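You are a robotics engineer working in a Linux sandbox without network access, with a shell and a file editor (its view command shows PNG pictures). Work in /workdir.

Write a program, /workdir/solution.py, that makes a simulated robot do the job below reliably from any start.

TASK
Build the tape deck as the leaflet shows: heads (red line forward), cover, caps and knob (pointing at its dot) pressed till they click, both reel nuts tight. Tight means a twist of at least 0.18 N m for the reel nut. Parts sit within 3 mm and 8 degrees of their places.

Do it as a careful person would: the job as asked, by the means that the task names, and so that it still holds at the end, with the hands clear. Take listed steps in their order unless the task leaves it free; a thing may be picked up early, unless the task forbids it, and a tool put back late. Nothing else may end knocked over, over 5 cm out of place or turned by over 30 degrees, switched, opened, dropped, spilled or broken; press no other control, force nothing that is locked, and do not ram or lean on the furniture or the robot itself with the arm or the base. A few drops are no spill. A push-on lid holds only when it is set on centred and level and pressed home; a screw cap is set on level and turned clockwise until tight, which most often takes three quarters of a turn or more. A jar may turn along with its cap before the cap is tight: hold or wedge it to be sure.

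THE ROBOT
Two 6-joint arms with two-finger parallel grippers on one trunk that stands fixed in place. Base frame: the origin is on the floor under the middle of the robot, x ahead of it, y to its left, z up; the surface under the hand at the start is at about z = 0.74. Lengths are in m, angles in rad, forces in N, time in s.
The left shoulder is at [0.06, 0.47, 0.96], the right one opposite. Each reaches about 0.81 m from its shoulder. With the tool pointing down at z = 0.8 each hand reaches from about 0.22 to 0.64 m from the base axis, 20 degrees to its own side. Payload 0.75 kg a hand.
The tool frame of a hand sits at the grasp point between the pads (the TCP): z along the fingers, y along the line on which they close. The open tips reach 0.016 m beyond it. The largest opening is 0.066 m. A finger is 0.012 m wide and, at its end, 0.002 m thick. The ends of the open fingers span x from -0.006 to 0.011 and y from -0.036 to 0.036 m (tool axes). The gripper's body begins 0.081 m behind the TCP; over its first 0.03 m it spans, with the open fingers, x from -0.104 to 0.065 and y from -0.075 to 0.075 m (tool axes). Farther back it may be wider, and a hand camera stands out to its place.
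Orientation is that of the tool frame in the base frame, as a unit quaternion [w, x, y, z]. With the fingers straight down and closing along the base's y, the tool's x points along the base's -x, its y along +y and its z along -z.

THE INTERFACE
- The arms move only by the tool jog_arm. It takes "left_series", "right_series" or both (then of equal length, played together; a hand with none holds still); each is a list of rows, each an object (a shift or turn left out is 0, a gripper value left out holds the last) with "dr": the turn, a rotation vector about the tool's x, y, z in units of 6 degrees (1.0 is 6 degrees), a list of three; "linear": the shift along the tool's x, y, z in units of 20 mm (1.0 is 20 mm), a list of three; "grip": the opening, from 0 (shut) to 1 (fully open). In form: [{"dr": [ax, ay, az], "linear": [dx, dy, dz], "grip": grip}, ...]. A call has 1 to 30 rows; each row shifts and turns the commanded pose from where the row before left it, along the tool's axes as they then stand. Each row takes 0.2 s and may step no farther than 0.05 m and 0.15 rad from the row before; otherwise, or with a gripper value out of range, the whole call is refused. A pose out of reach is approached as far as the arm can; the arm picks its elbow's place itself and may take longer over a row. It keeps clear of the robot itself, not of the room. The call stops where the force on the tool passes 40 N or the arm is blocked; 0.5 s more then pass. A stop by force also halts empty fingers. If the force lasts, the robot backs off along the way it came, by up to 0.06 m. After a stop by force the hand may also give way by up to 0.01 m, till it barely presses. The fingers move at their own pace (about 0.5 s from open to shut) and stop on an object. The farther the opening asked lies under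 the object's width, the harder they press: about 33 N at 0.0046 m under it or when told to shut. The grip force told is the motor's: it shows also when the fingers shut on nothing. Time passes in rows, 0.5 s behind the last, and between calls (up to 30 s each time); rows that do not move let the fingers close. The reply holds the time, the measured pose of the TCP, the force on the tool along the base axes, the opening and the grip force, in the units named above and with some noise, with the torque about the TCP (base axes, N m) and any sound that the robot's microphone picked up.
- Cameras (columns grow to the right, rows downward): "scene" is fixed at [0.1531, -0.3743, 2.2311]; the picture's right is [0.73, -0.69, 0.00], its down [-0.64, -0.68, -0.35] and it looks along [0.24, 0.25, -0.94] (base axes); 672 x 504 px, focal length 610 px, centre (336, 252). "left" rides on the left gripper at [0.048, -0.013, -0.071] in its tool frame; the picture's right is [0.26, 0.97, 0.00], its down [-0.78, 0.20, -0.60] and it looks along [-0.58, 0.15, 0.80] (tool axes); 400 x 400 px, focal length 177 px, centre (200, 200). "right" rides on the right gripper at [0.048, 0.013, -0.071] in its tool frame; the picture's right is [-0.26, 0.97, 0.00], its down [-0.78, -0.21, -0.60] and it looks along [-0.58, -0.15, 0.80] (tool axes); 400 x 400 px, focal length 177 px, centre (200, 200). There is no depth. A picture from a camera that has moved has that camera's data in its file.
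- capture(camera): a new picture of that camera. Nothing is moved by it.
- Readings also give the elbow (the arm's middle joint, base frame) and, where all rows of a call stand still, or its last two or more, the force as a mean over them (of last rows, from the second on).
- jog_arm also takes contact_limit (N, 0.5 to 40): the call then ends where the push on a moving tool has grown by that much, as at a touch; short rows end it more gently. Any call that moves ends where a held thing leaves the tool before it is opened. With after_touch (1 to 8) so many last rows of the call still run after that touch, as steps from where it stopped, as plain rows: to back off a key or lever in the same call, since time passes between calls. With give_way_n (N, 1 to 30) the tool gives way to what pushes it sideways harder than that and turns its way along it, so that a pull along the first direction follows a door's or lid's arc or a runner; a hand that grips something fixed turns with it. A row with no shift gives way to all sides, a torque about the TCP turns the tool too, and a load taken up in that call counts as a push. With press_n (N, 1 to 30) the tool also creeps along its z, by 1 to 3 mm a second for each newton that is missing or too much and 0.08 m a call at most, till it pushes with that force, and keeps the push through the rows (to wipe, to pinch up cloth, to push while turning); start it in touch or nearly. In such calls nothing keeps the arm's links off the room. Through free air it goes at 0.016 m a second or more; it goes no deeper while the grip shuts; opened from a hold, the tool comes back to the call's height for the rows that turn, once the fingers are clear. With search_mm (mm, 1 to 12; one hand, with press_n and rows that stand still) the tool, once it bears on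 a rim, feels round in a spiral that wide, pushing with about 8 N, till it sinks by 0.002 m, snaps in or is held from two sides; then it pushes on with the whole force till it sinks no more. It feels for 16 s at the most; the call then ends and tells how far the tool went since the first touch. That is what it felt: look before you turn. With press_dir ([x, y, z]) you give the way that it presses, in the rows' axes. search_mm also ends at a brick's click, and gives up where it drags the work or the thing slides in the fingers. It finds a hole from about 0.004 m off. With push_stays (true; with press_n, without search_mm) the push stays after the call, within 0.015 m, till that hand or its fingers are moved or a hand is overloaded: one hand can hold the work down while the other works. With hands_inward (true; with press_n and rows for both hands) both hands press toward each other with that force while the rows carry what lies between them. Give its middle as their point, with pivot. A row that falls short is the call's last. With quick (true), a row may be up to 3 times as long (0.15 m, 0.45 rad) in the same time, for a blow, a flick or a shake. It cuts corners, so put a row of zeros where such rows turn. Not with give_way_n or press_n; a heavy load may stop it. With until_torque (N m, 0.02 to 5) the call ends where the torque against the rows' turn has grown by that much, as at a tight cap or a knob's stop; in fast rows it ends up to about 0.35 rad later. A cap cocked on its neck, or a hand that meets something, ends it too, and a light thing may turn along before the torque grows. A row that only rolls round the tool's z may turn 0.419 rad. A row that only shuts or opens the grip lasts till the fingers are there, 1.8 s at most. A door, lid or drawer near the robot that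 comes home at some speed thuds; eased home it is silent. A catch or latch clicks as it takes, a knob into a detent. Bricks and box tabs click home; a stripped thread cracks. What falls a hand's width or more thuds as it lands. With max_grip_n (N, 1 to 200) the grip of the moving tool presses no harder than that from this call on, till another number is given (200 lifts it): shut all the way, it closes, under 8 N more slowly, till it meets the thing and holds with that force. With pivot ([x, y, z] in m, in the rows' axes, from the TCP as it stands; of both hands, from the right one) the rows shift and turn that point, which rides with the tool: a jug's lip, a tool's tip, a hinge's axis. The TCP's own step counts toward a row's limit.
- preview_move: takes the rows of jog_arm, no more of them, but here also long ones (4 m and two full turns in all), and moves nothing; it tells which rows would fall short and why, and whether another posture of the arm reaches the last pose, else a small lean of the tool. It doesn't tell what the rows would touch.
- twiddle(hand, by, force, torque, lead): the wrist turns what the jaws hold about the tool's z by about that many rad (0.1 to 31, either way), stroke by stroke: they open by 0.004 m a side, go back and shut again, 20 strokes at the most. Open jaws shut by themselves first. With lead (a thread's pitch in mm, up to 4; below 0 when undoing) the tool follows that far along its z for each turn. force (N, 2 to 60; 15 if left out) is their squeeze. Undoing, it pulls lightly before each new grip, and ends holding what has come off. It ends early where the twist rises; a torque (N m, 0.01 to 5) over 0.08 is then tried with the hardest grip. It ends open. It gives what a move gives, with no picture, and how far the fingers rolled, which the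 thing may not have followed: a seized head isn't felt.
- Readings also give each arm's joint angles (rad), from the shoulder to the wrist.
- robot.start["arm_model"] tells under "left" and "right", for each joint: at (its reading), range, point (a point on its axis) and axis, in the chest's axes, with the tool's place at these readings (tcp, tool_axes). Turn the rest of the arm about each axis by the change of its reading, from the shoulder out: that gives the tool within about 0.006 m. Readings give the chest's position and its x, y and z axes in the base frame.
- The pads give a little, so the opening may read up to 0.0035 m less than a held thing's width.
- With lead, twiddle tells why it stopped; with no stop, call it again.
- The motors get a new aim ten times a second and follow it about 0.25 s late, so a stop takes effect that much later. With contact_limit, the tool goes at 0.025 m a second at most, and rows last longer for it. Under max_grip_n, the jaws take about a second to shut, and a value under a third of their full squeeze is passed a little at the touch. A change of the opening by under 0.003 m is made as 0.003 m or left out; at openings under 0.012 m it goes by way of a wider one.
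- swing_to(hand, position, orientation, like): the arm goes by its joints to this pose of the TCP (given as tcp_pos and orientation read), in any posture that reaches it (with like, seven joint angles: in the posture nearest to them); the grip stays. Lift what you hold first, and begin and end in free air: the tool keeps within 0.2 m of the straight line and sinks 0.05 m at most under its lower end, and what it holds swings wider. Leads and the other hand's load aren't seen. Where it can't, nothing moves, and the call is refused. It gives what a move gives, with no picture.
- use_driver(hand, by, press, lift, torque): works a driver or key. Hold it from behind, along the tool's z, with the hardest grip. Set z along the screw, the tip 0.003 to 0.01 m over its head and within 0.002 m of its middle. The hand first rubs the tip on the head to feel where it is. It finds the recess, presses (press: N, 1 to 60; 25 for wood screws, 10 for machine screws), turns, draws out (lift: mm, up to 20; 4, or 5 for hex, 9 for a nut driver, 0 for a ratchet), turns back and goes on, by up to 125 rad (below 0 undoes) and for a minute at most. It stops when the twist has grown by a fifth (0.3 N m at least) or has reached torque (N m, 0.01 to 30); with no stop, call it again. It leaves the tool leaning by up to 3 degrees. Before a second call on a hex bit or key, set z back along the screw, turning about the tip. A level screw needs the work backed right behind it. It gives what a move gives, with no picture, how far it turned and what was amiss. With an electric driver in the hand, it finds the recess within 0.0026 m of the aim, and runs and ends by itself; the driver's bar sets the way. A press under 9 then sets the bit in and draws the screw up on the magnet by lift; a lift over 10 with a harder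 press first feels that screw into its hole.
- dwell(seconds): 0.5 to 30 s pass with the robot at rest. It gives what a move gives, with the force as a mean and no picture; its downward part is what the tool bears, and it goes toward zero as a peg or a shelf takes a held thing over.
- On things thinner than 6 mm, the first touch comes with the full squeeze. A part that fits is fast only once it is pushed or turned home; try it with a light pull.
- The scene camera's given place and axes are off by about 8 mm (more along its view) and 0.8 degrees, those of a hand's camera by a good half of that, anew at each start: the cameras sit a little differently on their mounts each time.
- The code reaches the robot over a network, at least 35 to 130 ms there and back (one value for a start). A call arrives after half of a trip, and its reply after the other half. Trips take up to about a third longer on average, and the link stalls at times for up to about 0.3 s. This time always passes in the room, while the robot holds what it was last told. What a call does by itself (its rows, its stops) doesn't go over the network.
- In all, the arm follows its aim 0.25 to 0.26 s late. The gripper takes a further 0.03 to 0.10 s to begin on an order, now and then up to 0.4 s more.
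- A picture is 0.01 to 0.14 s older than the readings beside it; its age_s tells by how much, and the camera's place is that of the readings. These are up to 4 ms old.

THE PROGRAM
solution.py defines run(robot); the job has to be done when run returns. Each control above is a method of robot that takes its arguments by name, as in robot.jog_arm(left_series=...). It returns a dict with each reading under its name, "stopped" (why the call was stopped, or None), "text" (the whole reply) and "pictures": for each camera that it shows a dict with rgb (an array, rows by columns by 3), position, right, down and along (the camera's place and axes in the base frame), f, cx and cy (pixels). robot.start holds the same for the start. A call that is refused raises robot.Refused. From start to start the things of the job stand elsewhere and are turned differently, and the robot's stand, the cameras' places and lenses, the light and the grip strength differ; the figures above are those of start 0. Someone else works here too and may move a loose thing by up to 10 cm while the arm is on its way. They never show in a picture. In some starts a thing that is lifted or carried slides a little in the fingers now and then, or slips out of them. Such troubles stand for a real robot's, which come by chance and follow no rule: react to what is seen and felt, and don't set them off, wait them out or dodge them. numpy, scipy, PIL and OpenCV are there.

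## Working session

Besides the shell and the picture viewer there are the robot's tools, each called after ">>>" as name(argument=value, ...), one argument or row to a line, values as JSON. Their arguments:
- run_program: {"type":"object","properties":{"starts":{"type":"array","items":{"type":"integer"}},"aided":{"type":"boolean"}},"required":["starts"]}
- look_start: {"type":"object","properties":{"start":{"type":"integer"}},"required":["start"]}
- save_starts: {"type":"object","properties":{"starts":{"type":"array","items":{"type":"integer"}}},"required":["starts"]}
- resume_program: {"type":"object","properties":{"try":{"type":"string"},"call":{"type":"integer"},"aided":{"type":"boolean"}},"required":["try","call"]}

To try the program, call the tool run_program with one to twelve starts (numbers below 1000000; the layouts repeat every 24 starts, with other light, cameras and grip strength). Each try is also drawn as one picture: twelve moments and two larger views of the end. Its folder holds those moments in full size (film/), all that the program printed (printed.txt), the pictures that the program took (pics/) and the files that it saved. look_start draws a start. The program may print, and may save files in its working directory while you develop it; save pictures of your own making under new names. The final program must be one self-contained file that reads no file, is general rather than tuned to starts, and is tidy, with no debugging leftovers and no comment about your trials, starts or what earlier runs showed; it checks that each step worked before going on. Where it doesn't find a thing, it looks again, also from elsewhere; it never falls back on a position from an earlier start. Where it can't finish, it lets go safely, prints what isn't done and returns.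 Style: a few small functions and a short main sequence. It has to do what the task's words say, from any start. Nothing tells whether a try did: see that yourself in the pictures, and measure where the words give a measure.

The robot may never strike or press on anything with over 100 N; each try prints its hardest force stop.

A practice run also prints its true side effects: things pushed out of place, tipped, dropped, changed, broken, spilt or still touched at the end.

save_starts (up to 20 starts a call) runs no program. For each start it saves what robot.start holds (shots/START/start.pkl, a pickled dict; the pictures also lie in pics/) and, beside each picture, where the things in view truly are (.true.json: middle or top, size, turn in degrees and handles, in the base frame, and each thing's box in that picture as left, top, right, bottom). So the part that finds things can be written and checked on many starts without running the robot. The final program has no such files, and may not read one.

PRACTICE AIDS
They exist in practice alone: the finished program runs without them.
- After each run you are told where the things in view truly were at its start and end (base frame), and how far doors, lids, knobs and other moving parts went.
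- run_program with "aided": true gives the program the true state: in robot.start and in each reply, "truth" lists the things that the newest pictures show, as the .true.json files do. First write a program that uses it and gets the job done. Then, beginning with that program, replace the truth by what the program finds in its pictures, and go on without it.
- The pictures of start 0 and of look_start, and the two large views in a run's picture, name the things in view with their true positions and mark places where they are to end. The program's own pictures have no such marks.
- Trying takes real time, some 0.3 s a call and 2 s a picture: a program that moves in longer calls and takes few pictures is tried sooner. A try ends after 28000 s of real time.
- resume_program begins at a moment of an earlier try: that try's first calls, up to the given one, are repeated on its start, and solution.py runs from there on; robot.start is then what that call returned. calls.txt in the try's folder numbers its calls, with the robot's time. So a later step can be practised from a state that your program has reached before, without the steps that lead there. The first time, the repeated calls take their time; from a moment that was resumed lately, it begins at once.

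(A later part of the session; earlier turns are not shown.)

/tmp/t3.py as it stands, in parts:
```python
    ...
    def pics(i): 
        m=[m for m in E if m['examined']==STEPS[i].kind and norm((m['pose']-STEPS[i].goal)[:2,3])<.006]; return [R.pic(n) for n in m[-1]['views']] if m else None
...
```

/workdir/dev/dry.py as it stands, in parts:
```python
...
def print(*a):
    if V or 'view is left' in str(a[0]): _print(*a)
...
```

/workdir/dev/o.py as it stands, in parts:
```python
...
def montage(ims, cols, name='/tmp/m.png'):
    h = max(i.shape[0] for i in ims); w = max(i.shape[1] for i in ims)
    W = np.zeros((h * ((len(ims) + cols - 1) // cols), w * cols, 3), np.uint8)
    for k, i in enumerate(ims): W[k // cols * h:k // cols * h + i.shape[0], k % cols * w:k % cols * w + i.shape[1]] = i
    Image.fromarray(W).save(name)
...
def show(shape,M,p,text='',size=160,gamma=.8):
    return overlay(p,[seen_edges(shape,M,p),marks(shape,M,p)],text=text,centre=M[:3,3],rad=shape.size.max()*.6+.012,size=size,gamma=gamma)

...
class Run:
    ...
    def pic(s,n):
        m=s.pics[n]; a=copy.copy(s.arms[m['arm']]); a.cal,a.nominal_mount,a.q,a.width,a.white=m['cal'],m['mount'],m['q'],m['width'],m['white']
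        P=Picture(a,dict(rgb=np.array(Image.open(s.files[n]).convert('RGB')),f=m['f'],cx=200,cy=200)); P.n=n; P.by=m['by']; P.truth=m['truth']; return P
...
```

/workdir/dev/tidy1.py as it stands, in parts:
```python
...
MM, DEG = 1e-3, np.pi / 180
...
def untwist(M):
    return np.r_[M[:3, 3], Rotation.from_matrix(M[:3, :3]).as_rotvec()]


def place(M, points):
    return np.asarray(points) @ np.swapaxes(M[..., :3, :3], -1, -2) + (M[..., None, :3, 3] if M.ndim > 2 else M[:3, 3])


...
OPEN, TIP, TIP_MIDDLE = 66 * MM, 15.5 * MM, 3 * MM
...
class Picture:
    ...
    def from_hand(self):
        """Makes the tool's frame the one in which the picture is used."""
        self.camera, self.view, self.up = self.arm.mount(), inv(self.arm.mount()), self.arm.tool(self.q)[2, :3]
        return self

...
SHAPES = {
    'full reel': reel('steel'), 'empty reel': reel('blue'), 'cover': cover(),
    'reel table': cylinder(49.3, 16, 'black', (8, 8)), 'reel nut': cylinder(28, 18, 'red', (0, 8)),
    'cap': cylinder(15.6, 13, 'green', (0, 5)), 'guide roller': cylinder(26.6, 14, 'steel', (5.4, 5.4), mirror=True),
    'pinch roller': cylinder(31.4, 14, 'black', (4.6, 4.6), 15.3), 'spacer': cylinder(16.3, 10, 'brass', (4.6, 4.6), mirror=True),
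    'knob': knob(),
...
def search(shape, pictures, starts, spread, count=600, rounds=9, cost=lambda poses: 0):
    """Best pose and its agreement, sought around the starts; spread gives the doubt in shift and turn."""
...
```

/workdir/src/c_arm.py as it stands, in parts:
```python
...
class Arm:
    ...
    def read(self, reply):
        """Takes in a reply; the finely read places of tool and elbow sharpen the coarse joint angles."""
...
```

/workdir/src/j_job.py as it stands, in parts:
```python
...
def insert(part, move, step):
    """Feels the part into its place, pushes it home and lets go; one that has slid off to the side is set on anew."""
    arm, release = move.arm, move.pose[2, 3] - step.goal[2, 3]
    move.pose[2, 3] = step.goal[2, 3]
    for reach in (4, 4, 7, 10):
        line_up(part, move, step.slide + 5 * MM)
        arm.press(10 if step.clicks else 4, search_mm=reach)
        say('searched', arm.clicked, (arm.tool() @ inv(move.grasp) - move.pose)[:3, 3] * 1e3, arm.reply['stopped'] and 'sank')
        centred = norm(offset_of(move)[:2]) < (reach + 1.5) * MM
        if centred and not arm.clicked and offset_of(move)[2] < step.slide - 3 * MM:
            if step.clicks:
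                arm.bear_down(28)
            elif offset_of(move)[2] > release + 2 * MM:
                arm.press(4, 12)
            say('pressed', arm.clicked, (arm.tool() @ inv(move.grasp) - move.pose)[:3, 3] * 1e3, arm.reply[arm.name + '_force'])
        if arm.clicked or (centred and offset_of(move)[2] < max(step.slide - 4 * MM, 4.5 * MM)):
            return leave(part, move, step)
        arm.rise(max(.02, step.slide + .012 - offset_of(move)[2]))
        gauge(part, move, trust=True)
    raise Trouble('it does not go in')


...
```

View /tmp/m.png

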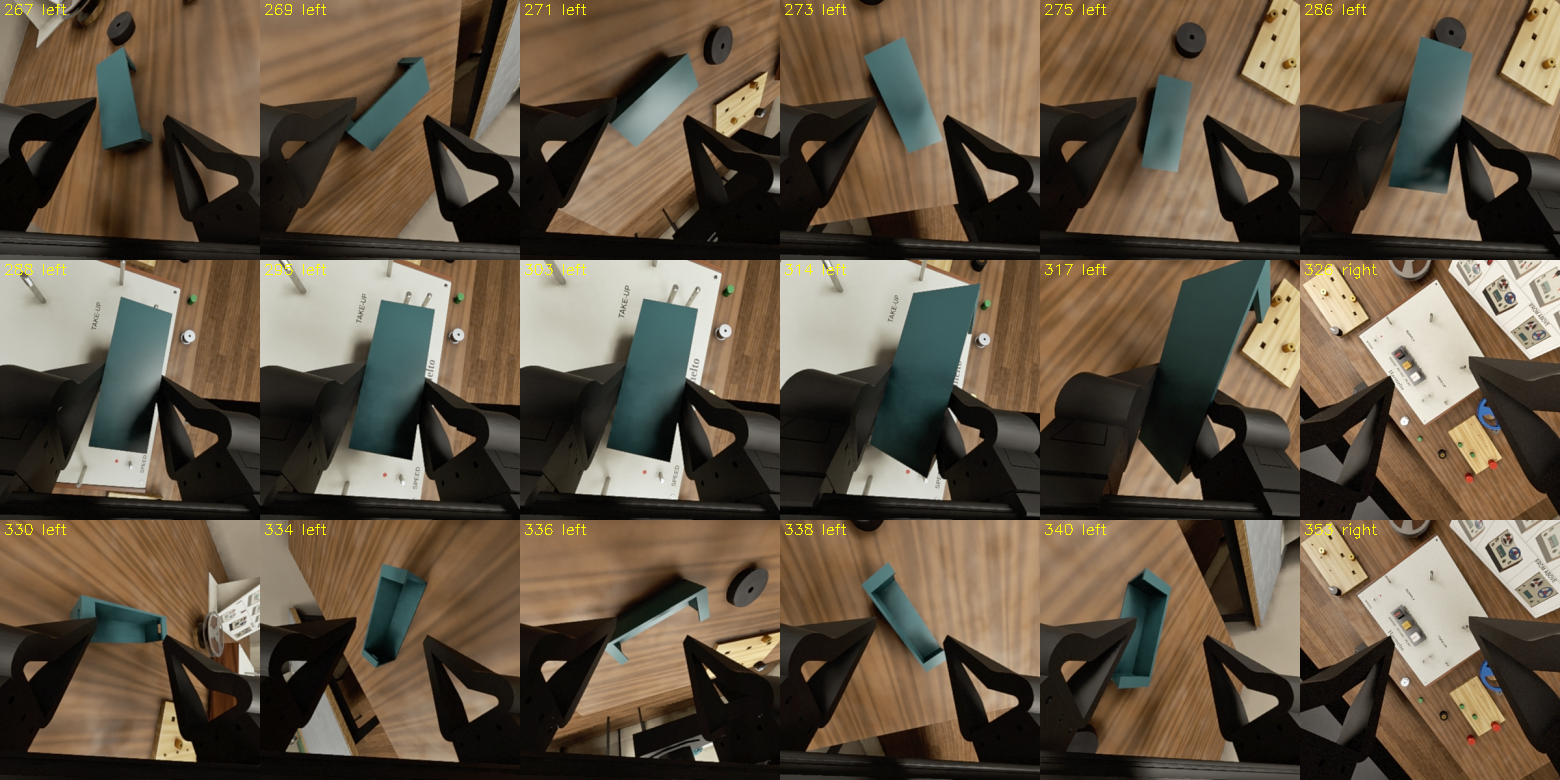

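```bash
cd /workdir && for r in 041 042 044; do for d in runs/${r}_start*; do s=${d##*start}; echo -n "$s: "; awk '/===== 3 /,/===== 4 /' $d/dev.txt | grep -E "searched|pressed|pushed|TROUBLE|examined|next" | sed -E 's/^ *[0-9]+ +[0-9]+ //; s/ +/ /g; s/next (True|False) \[[^]]*\] up \[[^]]*\] tool z/N\1/; s/\] \[[^]]*\]$/]/; s/examined cover/ex/; s/searched/S/; s/pressed/P/; s/ 0\. 0\. / /; s/cost [0-9.]+//; s/score [0-9.]+//' | tr '\n' '|' | cut -c1-260; echo; done; done
python3 - <<'EOF'
import cv2,glob,os,numpy as np
d='/workdir/runs/045_start166'
caps=[int(l.split()[0]) for l in open(d+'/calls.txt') if 'capture' in l]
fs=dict(zip(caps,sorted(glob.glob(d+'/pics/*.png'),key=lambda f:int(os.path.basename(f).split('_')[0]))[-len(caps):]))
ims=[]
for n,(x,y) in ((330,(180,180)),(334,(205,150)),(336,(215,155)),(338,(190,150)),(340,(160,165)),(269,(200,160))):
    im=cv2.imread(fs[n])[y-100:y+100,x-100:x+100]; ims.append(cv2.resize((255*(im/255)**.6).astype(np.uint8),(500,500),interpolation=cv2.INTER_CUBIC))
cv2.imwrite('/tmp/m.png',np.vstack([np.hstack(ims[:3]),np.hstack(ims[3:])]))
EOF
```

```text
120: 
121: 
122: 
123: NTrue [-0. -0.34 -0.94] |S False [ 2.61 -6.81 4.7 ] sank|P False [ 3.71 -9.29 3.48]|ex [ 2.19 -3.97 7.46 -0.77] |NTrue [ 0. 0.17 -0.98] |S False [ 3.96 1.38 -5.27] sank|P False [ 5.1 2.26 -5.96]|ex [-0.77 1.26 1.77 -0.12] |pushed home True [-0.4 -1.46 -2.6 ]|e

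124: NTrue [-0. -0.64 -0.77] |S False [ 1.21 -1.31 1.08] sank|P True [ 1.15 -3.31 -2.87]|ex [ 0.7 0.74 0.32 -0.21] |

125: NTrue [-0. -0.5 -0.87] |S False [ 2.95 -3.99 -0.03] sank|P True [ 2.5 -7.05 -9.24]|ex [ 0.13 -0.14 1.54 0.38] |

126: NTrue [-0. -0.5 -0.87] |S False [ 1.03 -0.45 0.4 ] sank|P True [ 2.58 -3.46 -6.06]|ex [0.18 0.32 1.04 0.02] |

127: 
128: NTrue [-0. -0.64 -0.77] |S False [ 1.89 -1.32 0.02] sank|P True [ 3.83 -4.4 -7.65]|ex [0.76 0.9 0.62 0.44] |

129: NTrue [-0. -0.64 -0.77] |S False [ 2.94 -4.63 4.07] sank|P False [ 3.83 -9.67 2.88]|ex [ 2.42 -1.03 8.33 -2.54] |pushed home False [-1.12 -0.75 -3.56]|ex [ 2.99 -1.24 7.81 -2.98] |NTrue [ -1.] |S False [0.48 7.49 7.05] sank|P False [ 2.98 8.31 -3.84]|ex [0.58 

130: 
131: NFalse [-0. -0.17 -0.98] |NTrue [ 0. 0.17 -0.98] |S False [1.62 5.78 3.79] sank|P False [ 2.94 6.31 -2.82]|ex [-0.04 2.74 7.37 1.61] |pushed home False [ 0.8 0.76 -3.15]|ex [0.51 3.34 6.73 1.18] |NTrue [ 0. 0.17 -0.98] |S False [ 0.44 -2.4 1.86] sank|P True [ 

132: NTrue [-0. -0.5 -0.87] |S False [ 4.53 -1.46 1.6 ] sank|P False [ 4.12 -4.68 -7.71]|ex [ 0.98 -0.05 1.79 0.22] |pushed home True [ 0.47 0.56 -2.95]|ex [0.73 0.38 1.06 0.02] |

133: NTrue [-0. -0.77 -0.64] |S False [ 7.59 -1.27 6.4 ] sank|P False [ 9.75 -1.41 -0.17]|ex [5.39 0.07 8.04 5.5 ] |NTrue [-0. -0.14 -0.99] |S False [1.84 0.81 4.41] sank|P False [4.69 2.13 0.08]|ex [ 6.55 -0.55 5.05 -0. -0. -174.37] |NTrue [-0. -0. -1.] |S False [

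134: NTrue [-0. -0.17 -0.98] |S False [1.07 0.37 1.49] sank|P True [ 1.68 -1.21 -1.82]|ex [-0.04 -0.89 0.16 0.05] |

135: NTrue [-0. -0.34 -0.94] |S False [ 0.82 -2.18 0.62] sank|P True [ 1.99 -3.51 -1.91]|ex [ 0.15 1.03 -0.04 0.53] |

136: NFalse [-0. -0.17 -0.98] |NTrue [-0. -0.77 -0.64] |S False [ 2.96 -3.84 3.46] sank|P False [ 4.5 -5.29 1.12]|ex [5.44 0.39 6.48 4.33] |NTrue [-0. -0.17 -0.98] |S False [-0.63 -0.17 0.88] sank|P False [ 0.15 0.87 -2.3 ]|ex [ 0.02 0.46 0.42 -0. -0. -179.94] |NTr

137: NTrue [-0. -0.34 -0.94] |S False [ 2.32 -1.12 0.64] sank|P True [ 2.87 -3.55 -9.82]|ex [-0.12 0.04 0.08 0.31] |

138: NTrue [-0. -0.34 -0.94] |S False [ 1.06 -0.37 0.17] sank|P True [ 3.18 -2.52 -8.63]|ex [-0.06 0.4 0.24 -0.09] |

139: NFalse [-0. -0.17 -0.98] |NTrue [-0. -0.17 -0.98] |S False [1.14 0.28 1.3 ] sank|P True [ 2.99 1.16 -8.13]|ex [0.54 1.18 0.56 0.33] |

140: NFalse [-0. -0.17 -0.98] |TROUBLE the fingers did not close on it properly|NTrue [-0. -0. -1.] |S False [2.85 0.29 1.34] sank|P True [ 3.26 0.75 -10.18]|ex [0.5 0.99 0.75 0.06] |

141: NTrue [-0. -0.64 -0.77] |S False [ 0.93 -0.39 1.15] sank|P True [ 1.16 -1.85 -1.47]|ex [ 1. 0.41 -0.44 0.59] |

142: NTrue [-0. -0.64 -0.77] |S False [ 4.94 -3.12 1.2 ] sank|P False [ 6.75 -5.93 -2.87]|ex [ 3.81 1.97 5.27 -2.81] |NFalse [ 0. 0.25 -0.97] |NTrue [ 0. 0.34 -0.94] |S False [3.13 7.56 3.9 ] sank|P False [3.11 8.73 1.8 ]|ex [4.02 0.16 5.86 4.67] |NTrue [ 0. 0.5 -0

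143: NTrue [-0. -0.64 -0.77] |S False [0.41 0.47 0.68] sank|P True [ 2.13 -2.26 -1.38]|ex [ 1.06 1.2 -0.4 0.37] |

144: NFalse [ -1.] |NTrue [-0. -0.5 -0.87] |S False [ 2.24 -1.74 0.39] sank|P True [ 2.59 -4.05 -6.34]|ex [0.49 0.01 0.37 0.23] |

145: NFalse [-0. -0.17 -0.98] |NTrue [ -1.] |S False [2.03 1.35 0.33] sank|P True [ 3.41 2.17 -11.44]|ex [ 0.4 0.69 0.1 -0.04] |

146: NTrue [-0. -0.5 -0.87] |S False [ 1.19 -2.14 1.18] sank|P True [ 3.85 -4.43 -9.2 ]|ex [ 0.92 -0.75 0.51 0.83] |

147: NTrue [-0. -0.34 -0.94] |S False [ 1.5 -1.75 3.04] sank|P True [ 2.18 -2.89 -3.16]|ex [ 0.04 0.89 0.5 -0.08] |

148: TROUBLE it has slipped out of the fingers|NTrue [-0. -0.64 -0.77] |NTrue [-0. -0.61 -0.8 ] |S False [ 3.6 -1.76 5.82] sank|P False [ 1.85 -3.25 -0.21]|ex [ 0.38 -0.07 2.29 -0.14] |pushed home True [-1.22 -0.98 -3.22]|ex [ 0.9 0.35 0.59 -0.52] |

149: NTrue [-0. -0.5 -0.87] |S False [ 0.67 -0.28 1.73] sank|P True [ 2.54 -3.51 -3.97]|ex [ 0.68 -0.2 1.22 0.04] |

150: NTrue [-0. -0.5 -0.87] |S False [ 1.2 -2.41 0.75] sank|P True [ 2.77 -4.02 -8.54]|ex [-0.33 1.01 0.55 0.27] |

151: NTrue [-0. -0.34 -0.94] |S False [ 1.26 -1.77 1.2 ] sank|P True [ 2.36 -3.47 -2.41]|ex [-0.49 0.35 0.58 -0.53] |

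152: NTrue [-0. -0.64 -0.77] |S False [ 0.48 -1.41 0.34] sank|P True [ 1.69 -4.29 -6.4 ]|ex [ 1.14 0.63 0.74 -0.39] |

153: NTrue [-0. -0.64 -0.77] |S False [ 0.88 -1.96 1.64] sank|P True [ 1.99 -4.83 -1.67]|ex [ 1.47 0.69 0.42 -0.02] |

154: NTrue [-0. -0.64 -0.77] |S False [ 1.38 -1.48 -0.82] sank|P True [ 2.22 -4.16 -9.57]|ex [-0.13 1.37 -0. -0.42] |

155: NFalse [-0. -0.17 -0.98] |NTrue [ 0. 0.17 -0.98] |S False [1.91 0.16 0.25] sank|P True [ 3.73 1.37 -8.24]|ex [1.22 0.8 0.44 0.17] |
```

View /tmp/m.png

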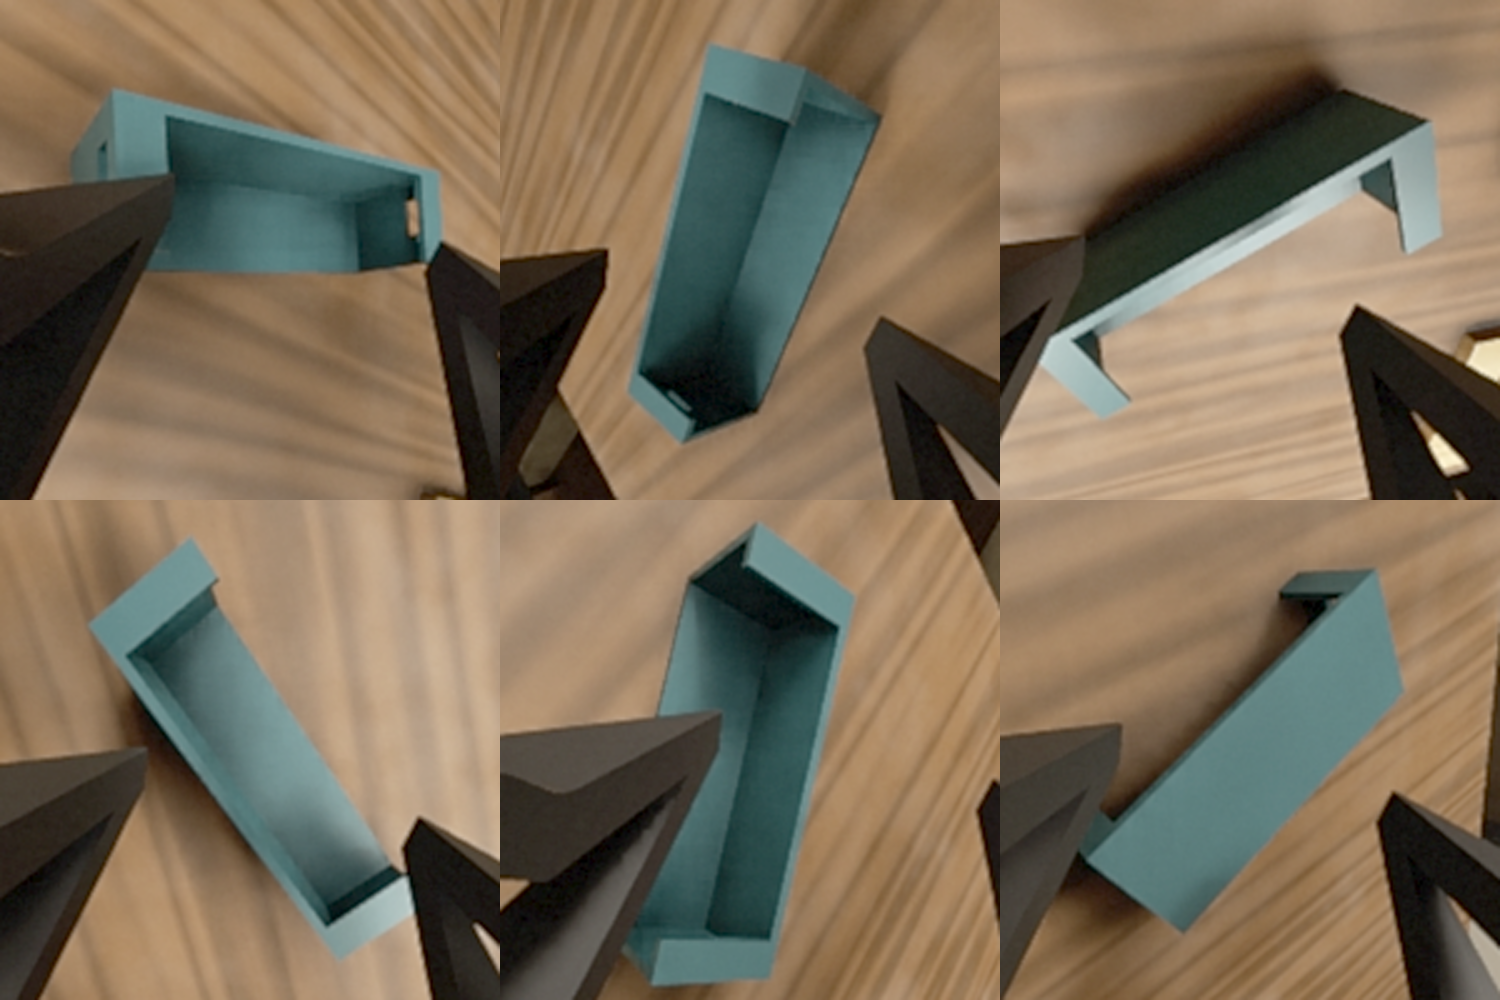

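```bash
cd /workdir && export OMP_NUM_THREADS=1 OPENBLAS_NUM_THREADS=1 && sed -n '/^def insert/,/^PECKS/p' src_v13/j_job.py | grep -v "say(" ; cat > dev/t_cov.py <<'EOF'
exec(open('/workdir/dev/o.py').read())
def say(*a): pass
ims=[]
for run,starts in ((41,(123,124,125,126,128,129,131)),(42,range(132,144)),(44,range(144,156))):
    for s in starts:
        R=Run(run,s); out=[]
        log=open(R.dir+'/dev.txt').read().split('\n')
        searched=[int(l.split()[0]) for l in log if 'searched' in l]
        for m in [m for m in R.meta if m.get('gauge')=='cover']:
            nxt=[n for n in searched if n>m['n']]
            later=[k['n'] for k in R.meta if k.get('gauge') and k['n']>m['n']]
            if not nxt or (later and later[0]<nxt[0]): continue
            p=R.pic(m['n']).from_hand()
            pose,score=search(SHAPES['cover'],[p],m['seen'][None],[MM,MM,MM,.05,.05,.05],2000,12)
            d=untwist(inv(m['seen'])@pose)
            bottom=place(inv(m['seen'])@pose,[0,0,-.0175])-[0,0,-.0175]
            res=[l for l in log if l.strip() and int(l.split()[0])==nxt[0] and 'searched' in l][0].split('searched')[1]
            print(s,m['n'],'%.2f->%.2f'%(m['score'],score),'shift',(d[:3]*1e3).round(1),'turn',(d[3:]/DEG).round(1),'bottom',(bottom*1e3).round(1),'w %.1f'%(p.width*1e3),'tipdepth %.1f'%(17.5-1e3*place(inv(m['seen']),[TIP_MIDDLE,0,TIP])[2]),res)
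            if len(ims)<12: ims.append(show(SHAPES['cover'],pose,p,str(s),330))
montage(ims,4)
EOF
python3 dev/t_cov.py
```

```text
def insert(part, move, step):
    """Feels the part into its place, pushes it home and lets go."""
    arm, release = move.arm, move.pose[2, 3] - step.goal[2, 3]
    move.pose[2, 3] = step.goal[2, 3]
    for reach in (4, 7, 10):
        line_up(part, move, step.slide + 5 * MM)
        arm.press(10 if step.clicks else 4, search_mm=reach)
        if not arm.clicked and height_over(move) < step.slide - 3 * MM:
            if step.clicks:
                arm.bear_down(28)
            elif height_over(move) > release + 2 * MM:
                arm.press(4, 12)
        if arm.clicked or height_over(move) < max(step.slide - 4 * MM, 4.5 * MM):
            return leave(part, move, step)
        arm.rise(.02)
        gauge(part, move, trust=True)
    raise Trouble('it does not go in')


PECKS = np.r_[[[0, 0, 0]], circle(1.5, 5), circle(3, 8)] * MM
123 393 1.25->1.26 shift [-0.1 -0.  -0.1] turn [-0.   0.   0.1] bottom [-0.1 -0.  -0.1] w 45.9 tipdepth 11.9  False [ 2.61 -6.81  4.7 ] sank
123 436 0.83->1.10 shift [-1.2 -0.8 -1.6] turn [-0.7  3.7 -1.6] bottom [-2.3 -1.  -1.6] w 43.9 tipdepth 14.3  False [ 3.96  1.38 -5.27] sank
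124 313 1.15->1.23 shift [1.1 0.3 0.8] turn [-0.1 -7.3  0.3] bottom [3.4 0.3 1. ] w 45.9 tipdepth 7.5  False [ 1.21 -1.31  1.08] sank
125 375 1.12->1.24 shift [-0.6 -2.3  0.7] turn [ 4.5 -0.3  1. ] bottom [-0.6 -1.   0.7] w 46.0 tipdepth 9.3  False [ 2.95 -3.99 -0.03] sank
126 276 1.13->1.22 shift [ 0.4  0.4 -0.1] turn [-1.1 -4.   0.4] bottom [ 1.6  0.1 -0.1] w 46.1 tipdepth 9.0  False [ 1.03 -0.45  0.4 ] sank
128 269 1.24->1.29 shift [ 0.9 -0.7  0.7] turn [ 0.6 -4.9 -0.2] bottom [ 2.4 -0.5  0.8] w 46.0 tipdepth 8.8  False [ 1.89 -1.32  0.02] sank
129 291 1.28->1.31 shift [ 0.4  0.3 -0.1] turn [-0.3 -2.6 -0.2] bottom [ 1.2  0.1 -0.1] w 46.0 tipdepth 8.4  False [ 2.94 -4.63  4.07] sank
129 340 1.30->1.37 shift [ 0.7  1.6 -0.7] turn [-0.8 -3.3 -0.3] bottom [ 1.7  1.3 -0.6] w 46.0 tipdepth 10.7  False [0.48 7.49 7.05] sank
129 377 1.20->1.39 shift [-0.5 -0.3 -0. ] turn [ 0.7 -1.1 -0.9] bottom [-0.1 -0.1 -0. ] w 44.9 tipdepth 15.7  False [-1.89  2.3  10.29] sank
129 427 1.17->1.23 shift [-0.6  0.3 -0.2] turn [-0.1  0.9 -0.5] bottom [-0.8  0.3 -0.2] w 46.0 tipdepth 10.9  False [0.43 5.04 6.4 ] sank
129 463 1.21->1.38 shift [-0.3 -0.   0. ] turn [ 0.4 -1.3 -0.7] bottom [0.1 0.1 0. ] w 44.9 tipdepth 18.3  False [1.35 7.25 5.13] sank
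129 518 1.31->1.42 shift [-0.3 -0.  -0.2] turn [ 0.3 -0.4 -0.4] bottom [-0.2  0.1 -0.2] w 44.9 tipdepth 16.4  False [-0.9   1.45 10.48] sank
129 562 1.41->1.45 shift [-0.5 -0.7  0.5] turn [1.2 0.4 0. ] bottom [-0.7 -0.4  0.5] w 45.8 tipdepth 11.1  False [0.92 7.68 5.94] sank
129 597 1.09->1.36 shift [1.  0.7 2.2] turn [ 0.3 -7.3 -0.9] bottom [3.2 0.8 2.3] w 44.9 tipdepth 17.9  False [ 1.48 -1.5   2.72] sank
131 347 1.35->1.38 shift [ 1.1 -0.7  1.2] turn [ 0.9 -5.1 -0.2] bottom [ 2.7 -0.4  1.3] w 45.9 tipdepth 10.6  False [1.62 5.78 3.79] sank
131 391 1.17->1.44 shift [0.7 0.2 0.2] turn [-0.4 -4.7  0.5] bottom [2.1 0.  0.3] w 46.2 tipdepth 10.3  False [ 0.44 -2.4   1.86] sank
132 329 1.20->1.26 shift [-0.1 -0.   0.1] turn [ 0.  -0.4 -0.3] bottom [ 0.1 -0.   0.1] w 45.9 tipdepth 11.3  False [ 4.53 -1.46  1.6 ] sank
133 310 1.30->1.32 shift [-0.   0.  -0.1] turn [0.  0.3 0.1] bottom [-0.1  0.  -0.1] w 45.8 tipdepth 5.5  False [ 7.59 -1.27  6.4 ] sank
133 350 0.72->1.13 shift [ 0.2 -2.6 -1.3] turn [0.9 7.5 0.4] bottom [-2.  -2.3 -1.2] w 43.4 tipdepth 19.7  False [1.84 0.81 4.41] sank
133 388 1.26->1.35 shift [-0.1 -0.1  2.5] turn [-1.5 -1.6 -0.1] bottom [ 0.4 -0.6  2.5] w 45.8 tipdepth 9.2  False [0.25 0.84 4.2 ] sank
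133 432 1.43->1.40 shift [-1.6 -2.2  2.2] turn [0.2 7.6 0.2] bottom [-3.9 -2.1  2.4] w 45.8 tipdepth 6.2  False [1.61 0.9  1.02] sank
134 386 0.93->1.04 shift [ 1.7 -0.8  1.3] turn [-1.7 -7.8  0.2] bottom [ 4.1 -1.3  1.5] w 45.9 tipdepth 9.7  False [1.07 0.37 1.49] sank
135 306 1.26->1.31 shift [-0.2 -0.  -0.1] turn [-0.1 -0.1 -0.2] bottom [-0.1 -0.  -0.1] w 45.9 tipdepth 9.1  False [ 0.82 -2.18  0.62] sank
136 354 1.25->1.28 shift [-0.3  0.  -0.1] turn [ 0.   0.9 -0.1] bottom [-0.6  0.1 -0.1] w 45.9 tipdepth 9.8  False [ 2.96 -3.84  3.46] sank
136 393 1.54->1.54 shift [ 0.  -0.  -0.1] turn [-0.1 -0.1 -0. ] bottom [ 0.1 -0.1 -0.1] w 45.9 tipdepth 10.9  False [-0.63 -0.17  0.88] sank
136 417 1.47->1.49 shift [ 0.1  0.1 -0. ] turn [-0.2 -0.9  0.2] bottom [ 0.4  0.1 -0. ] w 45.9 tipdepth 9.9  False [ 0.63 -0.46  1.51] sank
137 295 1.18->1.27 shift [-0.1  0.1 -0.1] turn [-0.4 -0.8  0.7] bottom [ 0.2 -0.1 -0.1] w 45.8 tipdepth 10.0  False [ 2.32 -1.12  0.64] sank
138 315 1.21->1.24 shift [-0.2 -0.  -0. ] turn [-0.1  0.2  0.2] bottom [-0.3 -0.  -0. ] w 46.0 tipdepth 9.7  False [ 1.06 -0.37  0.17] sank
139 273 1.02->1.55 shift [-0.1 -0.7 -1.6] turn [2.7 1.4 2.1] bottom [-0.5  0.2 -1.5] w 46.3 tipdepth 10.0  False [1.14 0.28 1.3 ] sank
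140 378 1.34->1.35 shift [ 0.1 -0.   0.1] turn [-0.1  0.2  0.2] bottom [ 0.1 -0.1  0.1] w 45.1 tipdepth 12.5  False [2.85 0.29 1.34] sank
141 297 1.27->1.30 shift [-0.1  0.1 -0.1] turn [-0.3 -0.4  0.1] bottom [ 0.   0.  -0.1] w 46.0 tipdepth 9.2  False [ 0.93 -0.39  1.15] sank
142 373 1.15->1.24 shift [ 0.1  0.1 -0. ] turn [ 0.1 -1.3 -0.6] bottom [ 0.5  0.1 -0. ] w 45.9 tipdepth 10.8  False [ 4.94 -3.12  1.2 ] sank
142 449 1.36->1.46 shift [-0.6  1.1  0.4] turn [-2.9  1.  -0.2] bottom [-0.9  0.2  0.4] w 45.9 tipdepth 9.8  False [3.13 7.56 3.9 ] sank
142 492 1.25->1.41 shift [-0.9 -1.1  0. ] turn [ 2.2  1.3 -0. ] bottom [-1.3 -0.4  0. ] w 45.3 tipdepth 13.2  False [ 2.95  1.45 -1.05] sank
143 376 1.40->1.44 shift [0.3 0.1 0. ] turn [-0.3 -0.6  0.3] bottom [0.4 0.1 0. ] w 46.1 tipdepth -0.6  False [0.41 0.47 0.68] sank
144 316 1.24->1.29 shift [1.2 1.1 1.1] turn [-0.7 -6.6  0.3] bottom [3.2 0.9 1.2] w 45.9 tipdepth 9.3  False [ 2.24 -1.74  0.39] sank
145 320 1.52->1.65 shift [-1.6  0.2  1.4] turn [-1.3  6.9 -0.3] bottom [-3.7 -0.2  1.5] w 45.1 tipdepth 10.5  False [2.03 1.35 0.33] sank
146 258 1.30->1.31 shift [-0.1  0.1 -0.1] turn [-0.3 -0.1  0.1] bottom [-0.1 -0.  -0.1] w 46.1 tipdepth 8.9  False [ 1.19 -2.14  1.18] sank
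147 395 1.22->1.28 shift [-0.3 -0.2 -0.3] turn [ 0.3  0.4 -0.1] bottom [-0.5 -0.1 -0.3] w 46.0 tipdepth 8.8  False [ 1.5  -1.75  3.04] sank
148 302 1.19->1.42 shift [-1.4 -0.4 -0.3] turn [-0.1  6.  -0.1] bottom [-3.3 -0.4 -0.2] w 45.5 tipdepth 3.1  False [ 3.6  -1.76  5.82] sank
149 355 1.22->1.25 shift [-0.3 -0.1  0.1] turn [ 0.2 -0.  -0.1] bottom [-0.3 -0.   0.1] w 45.9 tipdepth 10.2  False [ 0.67 -0.28  1.73] sank
150 288 1.24->1.28 shift [ 0.1  0.2 -0.2] turn [-0.5 -1.4  0.3] bottom [ 0.5  0.1 -0.2] w 45.9 tipdepth 10.4  False [ 1.2  -2.41  0.75] sank
151 261 1.14->1.16 shift [-0.3  0.  -0.2] turn [-0.2  0.8  0.1] bottom [-0.6 -0.  -0.2] w 45.8 tipdepth 10.3  False [ 1.26 -1.77  1.2 ] sank
152 288 1.29->1.31 shift [-0.1  0.  -0.1] turn [ 0.  -0.3 -0.1] bottom [ 0.   0.  -0.1] w 46.0 tipdepth 6.2  False [ 0.48 -1.41  0.34] sank
153 297 1.20->1.31 shift [-0.4 -0.6  0. ] turn [ 1.2  1.4 -0.5] bottom [-0.8 -0.2  0.1] w 46.0 tipdepth 7.4  False [ 0.88 -1.96  1.64] sank
154 291 1.15->1.18 shift [-0.3 -0.2 -0.1] turn [ 0.5 -0.7 -0.1] bottom [-0.1 -0.1 -0.1] w 46.0 tipdepth 8.9  False [ 1.38 -1.48 -0.82] sank
155 312 1.42->1.44 shift [ 1.3 -0.4  1.6] turn [ 0.6 -6.1 -0.1] bottom [ 3.2 -0.2  1.7] w 46.0 tipdepth 11.0  False [1.91 0.16 0.25] sank
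```

View /tmp/m.png

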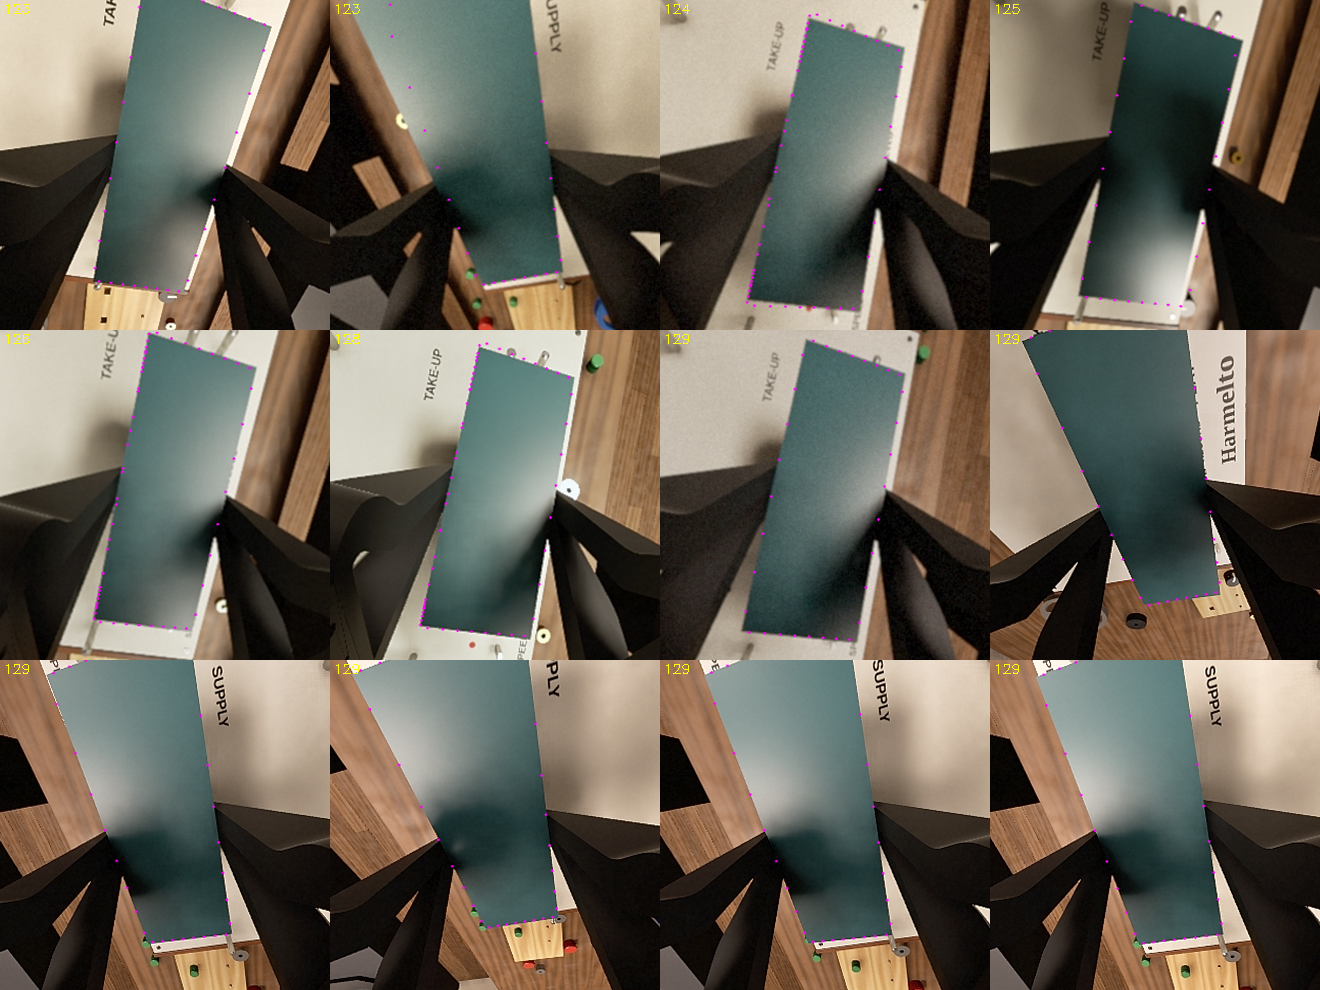

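```bash
cd /workdir && export OMP_NUM_THREADS=1 OPENBLAS_NUM_THREADS=1 && cat > dev/t_cov2.py <<'EOF'
exec(open('/workdir/dev/o.py').read())
rows_=[]
for run,starts in ((38,range(100,124)),(41,(123,124,125,126,128,129,131)),(42,range(132,144)),(44,range(144,156))):
    for s in starts:
        if not glob.glob(f'/workdir/runs/{run:03d}_start{s}'): continue
        R=Run(run,s)
        log=[l for l in open(R.dir+'/dev.txt').read().split('\n') if l.strip() and l.split()[0].isdigit()]
        at=lambda w:[(int(l.split()[0]),l.split(w)[1]) for l in log if w in l]
        for m in [m for m in R.meta if m.get('gauge')=='cover']:
            nxt=[n for n in at('searched') if n[0]>m['n']]
            later=[k['n'] for k in R.meta if k.get('gauge') and k['n']>m['n']]
            if not nxt or (later and later[0]<nxt[0][0]): continue
            d=untwist(inv(m['inside'])@m['seen'])
            ex=[e for e in R.meta if e.get('examined')=='cover' and e['n']>m['n']]
            z=ex[0]['pose'][2,3]*1e3-17.5 if ex else 99
            lu=[n for n in at('lined up') if n[0]>m['n']][0][1]
            rows_.append((z>3.5,'%d %s y %.1f z %.1f tilt %.1f | toolz %s | lined %s | S %s | ex z %.1f'%(s,R.pics[m['n']]['arm'][0],d[1]*1e3,d[2]*1e3,d[3]/DEG,m['inside'][2,:3].round(2),lu,nxt[0][1][:28],z)))
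for r in sorted(rows_): print(r[1])
EOF
python3 dev/t_cov2.py
```

```text
107 r y 0.4 z -1.7 tilt -4.5 | toolz [ 0.    0.17 -0.98] | lined  True [-0.38 -0.19 34.53] | S  False [ 0.68 -2.2   2.28] s | ex z 0.9
110 l y 0.4 z 0.2 tilt 0.4 | toolz [-0.   -0.17 -0.98] | lined  True [ 0.35 -0.56 34.73] | S  False [ 0.81 -1.13  0.88] s | ex z 1.0
112 r y -0.0 z -0.0 tilt 0.0 | toolz [-0.   -0.1  -0.99] | lined  True [ 0.63 -0.05 35.08] | S  False [1.37 1.03 1.01] sank | ex z 0.1
113 l y -0.1 z -1.1 tilt 0.0 | toolz [-0.   -0.34 -0.94] | lined  True [ 0.4   0.52 33.87] | S  False [0.45 1.04 1.31] sank | ex z -0.3
114 l y -0.2 z 0.2 tilt 0.8 | toolz [-0.   -0.34 -0.94] | lined  True [-0.03  0.02 34.92] | S  False [ 2.09 -1.29  0.42] s | ex z 0.2
115 r y -0.0 z -0.9 tilt 0.4 | toolz [-0.   -0.17 -0.98] | lined  False [ 0.32  0.31 34.78] | S  False [2.23 0.03 0.57] sank | ex z 0.9
117 l y -0.4 z 0.2 tilt 0.3 | toolz [-0.   -0.64 -0.77] | lined  False [-0.41 -0.27 34.53] | S  False [ 1.13 -1.06  1.07] s | ex z 0.1
118 l y 0.5 z 1.8 tilt -0.5 | toolz [-0.   -0.64 -0.77] | lined  True [-0.77  0.15 34.61] | S  False [ 1.69 -0.43  1.23] s | ex z 0.5
119 r y 1.5 z -2.2 tilt 4.4 | toolz [ 0.    0.17 -0.98] | lined  False [ 1.51  1.39 38.69] | S  False [ 1.34 -0.14  2.72] s | ex z 1.1
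123 r y 0.8 z 0.7 tilt -2.6 | toolz [ 0.    0.17 -0.98] | lined  False [-0.34  1.26 35.51] | S  False [ 3.96  1.38 -5.27] s | ex z 1.8
124 l y -0.2 z -1.7 tilt 0.5 | toolz [-0.   -0.64 -0.77] | lined  True [-0.45 -0.14 33.89] | S  False [ 1.21 -1.31  1.08] s | ex z 0.3
125 l y 1.1 z -0.8 tilt 1.0 | toolz [-0.   -0.5  -0.87] | lined  False [-0.85  2.45 27.42] | S  False [ 2.95 -3.99 -0.03] s | ex z 1.5
126 l y -0.3 z -0.6 tilt 0.8 | toolz [-0.   -0.5  -0.87] | lined  True [-0.1   0.05 35.52] | S  False [ 1.03 -0.45  0.4 ] s | ex z 1.0
128 l y -0.8 z -0.8 tilt -0.0 | toolz [-0.   -0.64 -0.77] | lined  False [ 0.99 -0.57 39.02] | S  False [ 1.89 -1.32  0.02] s | ex z 0.6
129 r y 0.0 z 0.1 tilt -0.1 | toolz [ 0.    0.24 -0.97] | lined  True [ 0.65  0.08 35.99] | S  False [ 1.48 -1.5   2.72] s | ex z 0.8
131 r y -0.7 z 0.1 tilt -1.3 | toolz [ 0.    0.17 -0.98] | lined  False [ 0.24 -0.44 34.94] | S  False [ 0.44 -2.4   1.86] s | ex z -0.2
132 l y 0.5 z 0.8 tilt 0.7 | toolz [-0.   -0.5  -0.87] | lined  True [-0.34  0.42 15.86] | S  False [ 4.53 -1.46  1.6 ] s | ex z 1.8
133 r y -0.0 z -0.0 tilt 0.1 | toolz [-0.   -0.11 -0.99] | lined  False [ 0.46 -0.04 15.76] | S  False [1.61 0.9  1.02] sank | ex z 0.5
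134 l y -0.5 z -0.6 tilt 0.3 | toolz [-0.   -0.17 -0.98] | lined  True [ 0.6   0.08 14.11] | S  False [1.07 0.37 1.49] sank | ex z 0.2
135 l y -0.5 z -0.5 tilt 1.1 | toolz [-0.   -0.34 -0.94] | lined  True [-0.39 -0.55 15.57] | S  False [ 0.82 -2.18  0.62] s | ex z -0.0
136 r y 0.0 z -0.2 tilt -0.2 | toolz [-0.   -0.17 -0.98] | lined  True [-0.45 -0.32 15.08] | S  False [-0.63 -0.17  0.88] s | ex z 0.4
136 r y 0.1 z -0.1 tilt -0.3 | toolz [ 0.    0.17 -0.98] | lined  True [-0.5   0.2  15.07] | S  False [ 0.63 -0.46  1.51] s | ex z 0.6
137 l y 0.0 z -0.8 tilt 0.0 | toolz [-0.   -0.34 -0.94] | lined  False [ 0.26 -1.36 18.7 ] | S  False [ 2.32 -1.12  0.64] s | ex z 0.1
138 l y -0.6 z 0.5 tilt 0.2 | toolz [-0.   -0.34 -0.94] | lined  False [ 0.34 -2.83 18.95] | S  False [ 1.06 -0.37  0.17] s | ex z 0.2
139 r y 0.7 z 0.4 tilt -2.3 | toolz [-0.   -0.17 -0.98] | lined  True [ 0.2  -0.45 14.88] | S  False [1.14 0.28 1.3 ] sank | ex z 0.6
140 r y -0.6 z 0.2 tilt 0.1 | toolz [-0. -0. -1.] | lined  True [-0.69  0.32 14.81] | S  False [2.85 0.29 1.34] sank | ex z 0.7
141 l y -0.8 z -0.7 tilt -0.6 | toolz [-0.   -0.64 -0.77] | lined  True [ 0.25  0.11 15.31] | S  False [ 0.93 -0.39  1.15] s | ex z -0.4
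142 r y 0.5 z 0.1 tilt -0.9 | toolz [ 0.    0.54 -0.84] | lined  False [ 0.43  0.15 15.4 ] | S  False [ 2.95  1.45 -1.05] s | ex z 0.2
143 l y -0.6 z -1.5 tilt -0.2 | toolz [-0.   -0.64 -0.77] | lined  False [-0.09  1.15 19.94] | S  False [0.41 0.47 0.68] sank | ex z -0.4
144 l y -0.1 z -0.7 tilt 0.6 | toolz [-0.   -0.5  -0.87] | lined  True [ 1.04  0.99 14.93] | S  False [ 2.24 -1.74  0.39] s | ex z 0.4
145 r y -0.5 z -0.1 tilt 0.7 | toolz [ 0.  0. -1.] | lined  True [-0.27  0.54 15.08] | S  False [2.03 1.35 0.33] sank | ex z 0.1
146 l y 0.1 z -0.6 tilt 0.4 | toolz [-0.   -0.5  -0.87] | lined  True [-0.01 -0.34 14.76] | S  False [ 1.19 -2.14  1.18] s | ex z 0.5
147 l y 0.2 z -1.7 tilt -0.5 | toolz [-0.   -0.34 -0.94] | lined  True [ 0.33 -0.23 14.97] | S  False [ 1.5  -1.75  3.04] s | ex z 0.5
148 l y 0.4 z -0.3 tilt 0.3 | toolz [-0.   -0.61 -0.8 ] | lined  True [-0.67  0.52 15.07] | S  False [ 3.6  -1.76  5.82] s | ex z 2.3
149 l y 0.1 z -0.0 tilt 0.1 | toolz [-0.   -0.5  -0.87] | lined  True [-0.49 -0.57 17.05] | S  False [ 0.67 -0.28  1.73] s | ex z 1.2
150 l y 0.5 z -0.3 tilt 0.5 | toolz [-0.   -0.5  -0.87] | lined  True [-1.09  0.8  13.19] | S  False [ 1.2  -2.41  0.75] s | ex z 0.5
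151 l y 0.8 z -0.7 tilt 0.3 | toolz [-0.   -0.34 -0.94] | lined  True [-0.15  0.42 14.07] | S  False [ 1.26 -1.77  1.2 ] s | ex z 0.6
152 l y -1.0 z -2.3 tilt -0.2 | toolz [-0.   -0.64 -0.77] | lined  True [-0.54  0.04 14.7 ] | S  False [ 0.48 -1.41  0.34] s | ex z 0.7
153 l y -1.5 z -0.7 tilt -3.5 | toolz [-0.   -0.64 -0.77] | lined  True [ 0.07 -0.38 15.54] | S  False [ 0.88 -1.96  1.64] s | ex z 0.4
154 l y 0.7 z -0.2 tilt -1.8 | toolz [-0.   -0.64 -0.77] | lined  True [-0.34 -0.07 13.78] | S  False [ 1.38 -1.48 -0.82] s | ex z -0.0
155 r y -0.2 z 0.5 tilt 0.4 | toolz [ 0.    0.17 -0.98] | lined  True [-0.   -0.19 14.9 ] | S  False [1.91 0.16 0.25] sank | ex z 0.4
107 r y 0.0 z -0.0 tilt -0.1 | toolz [ 0.    0.25 -0.97] | lined  True [-0.29  0.05 35.14] | S  False [1.75 3.85 3.52] sank | ex z 7.6
107 r y 0.8 z 0.3 tilt 0.8 | toolz [ 0.    0.17 -0.98] | lined  False [-1.16  0.18 34.31] | S  False [1.73 7.94 4.93] sank | ex z 4.6
112 l y 0.5 z 1.9 tilt -0.1 | toolz [-0.   -0.77 -0.64] | lined  True [-0.36  0.48 34.56] | S  False [2.09 4.33 3.13] sank | ex z 6.4
119 l y -2.6 z -0.3 tilt -2.8 | toolz [-0.   -0.64 -0.77] | lined  False [-1.14  1.09 32.46] | S  False [ 1.79 -5.3   4.92] s | ex z 8.1
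119 r y 1.7 z 1.3 tilt -2.1 | toolz [ 0.    0.17 -0.98] | lined  True [-0.    0.41 34.51] | S  False [ 1.75 -2.48 -0.57] s | ex z 7.7
123 l y 0.4 z -0.2 tilt 0.6 | toolz [-0.   -0.34 -0.94] | lined  False [-1.07  0.4  34.35] | S  False [ 2.61 -6.81  4.7 ] s | ex z 7.5
129 l y 0.7 z -0.4 tilt -0.3 | toolz [-0.   -0.64 -0.77] | lined  True [-0.28 -0.7  34.21] | S  False [ 2.94 -4.63  4.07] s | ex z 8.3
129 r y -0.0 z 0.1 tilt -0.1 | toolz [ 0.    0.25 -0.97] | lined  False [ 1.03  0.99 36.03] | S  False [1.35 7.25 5.13] sank | ex z 7.3
129 r y -0.0 z 0.1 tilt -0.1 | toolz [ 0.    0.26 -0.97] | lined  True [-0.16  0.47 36.08] | S  False [-0.9   1.45 10.48] s | ex z 11.0
129 r y -0.1 z -0.0 tilt 0.1 | toolz [ 0.    0.26 -0.97] | lined  True [ 0.15 -0.52 35.71] | S  False [-1.89  2.3  10.29] s | ex z 10.8
129 r y -0.3 z -1.0 tilt 0.3 | toolz [-0. -0. -1.] | lined  True [-0.24 -0.29 34.36] | S  False [0.43 5.04 6.4 ] sank | ex z 7.4
129 r y -1.0 z -1.7 tilt 6.2 | toolz [ 0.  0. -1.] | lined  True [ 0.65  0.01 34.33] | S  False [0.48 7.49 7.05] sank | ex z 7.3
129 r y 0.5 z -0.8 tilt 0.3 | toolz [ 0.    0.34 -0.94] | lined  True [-0.43  0.71 35.48] | S  False [0.92 7.68 5.94] sank | ex z 7.4
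131 r y 0.0 z 0.3 tilt 0.1 | toolz [ 0.    0.17 -0.98] | lined  True [ 0.1  -0.53 34.13] | S  False [1.62 5.78 3.79] sank | ex z 7.4
133 l y -0.1 z -1.6 tilt -0.8 | toolz [-0.   -0.77 -0.64] | lined  False [ 4.07  3.42 21.07] | S  False [ 7.59 -1.27  6.4 ] s | ex z 8.0
133 r y -2.7 z 0.6 tilt 0.8 | toolz [-0.   -0.14 -0.99] | lined  False [ 0.97 -1.19 15.49] | S  False [1.84 0.81 4.41] sank | ex z 5.1
133 r y 0.1 z -0.3 tilt 0.2 | toolz [-0. -0. -1.] | lined  False [ 3.01  1.33 16.02] | S  False [0.25 0.84 4.2 ] sank | ex z 5.4
136 l y 0.6 z 1.2 tilt -0.6 | toolz [-0.   -0.77 -0.64] | lined  True [ 0.3   0.81 14.49] | S  False [ 2.96 -3.84  3.46] s | ex z 6.5
142 l y 0.5 z 1.0 tilt -0.6 | toolz [-0.   -0.64 -0.77] | lined  False [ 1.16 -0.64 17.7 ] | S  False [ 4.94 -3.12  1.2 ] s | ex z 5.3
142 r y 0.7 z 0.4 tilt 0.2 | toolz [ 0.    0.34 -0.94] | lined  False [-0.63  1.28 21.01] | S  False [3.13 7.56 3.9 ] sank | ex z 5.9
```

```bash
cd /workdir && ls runs/045_start164/film; tail -1 runs/045_start164/calls.txt; python3 - <<'EOF'
import cv2,glob,numpy as np
fs=sorted(glob.glob('/workdir/runs/045_start164/film/*.png'))[6:]
ims=[cv2.resize(cv2.imread(f),(520,390),interpolation=cv2.INTER_AREA) for f in fs]
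cv2.imwrite('/tmp/m.png',np.vstack([np.hstack(ims[:3]),np.hstack(ims[3:6])]))
EOF
```

```text
00_0s.png
01_51s.png
02_153s.png
03_306s.png
04_489s.png
05_950s.png
06_1176s.png
07_1613s.png
08_1984s.png
09_2442s.png
10_3332s.png
11_3674s.png
1767 3674.2 s jog_arm
```

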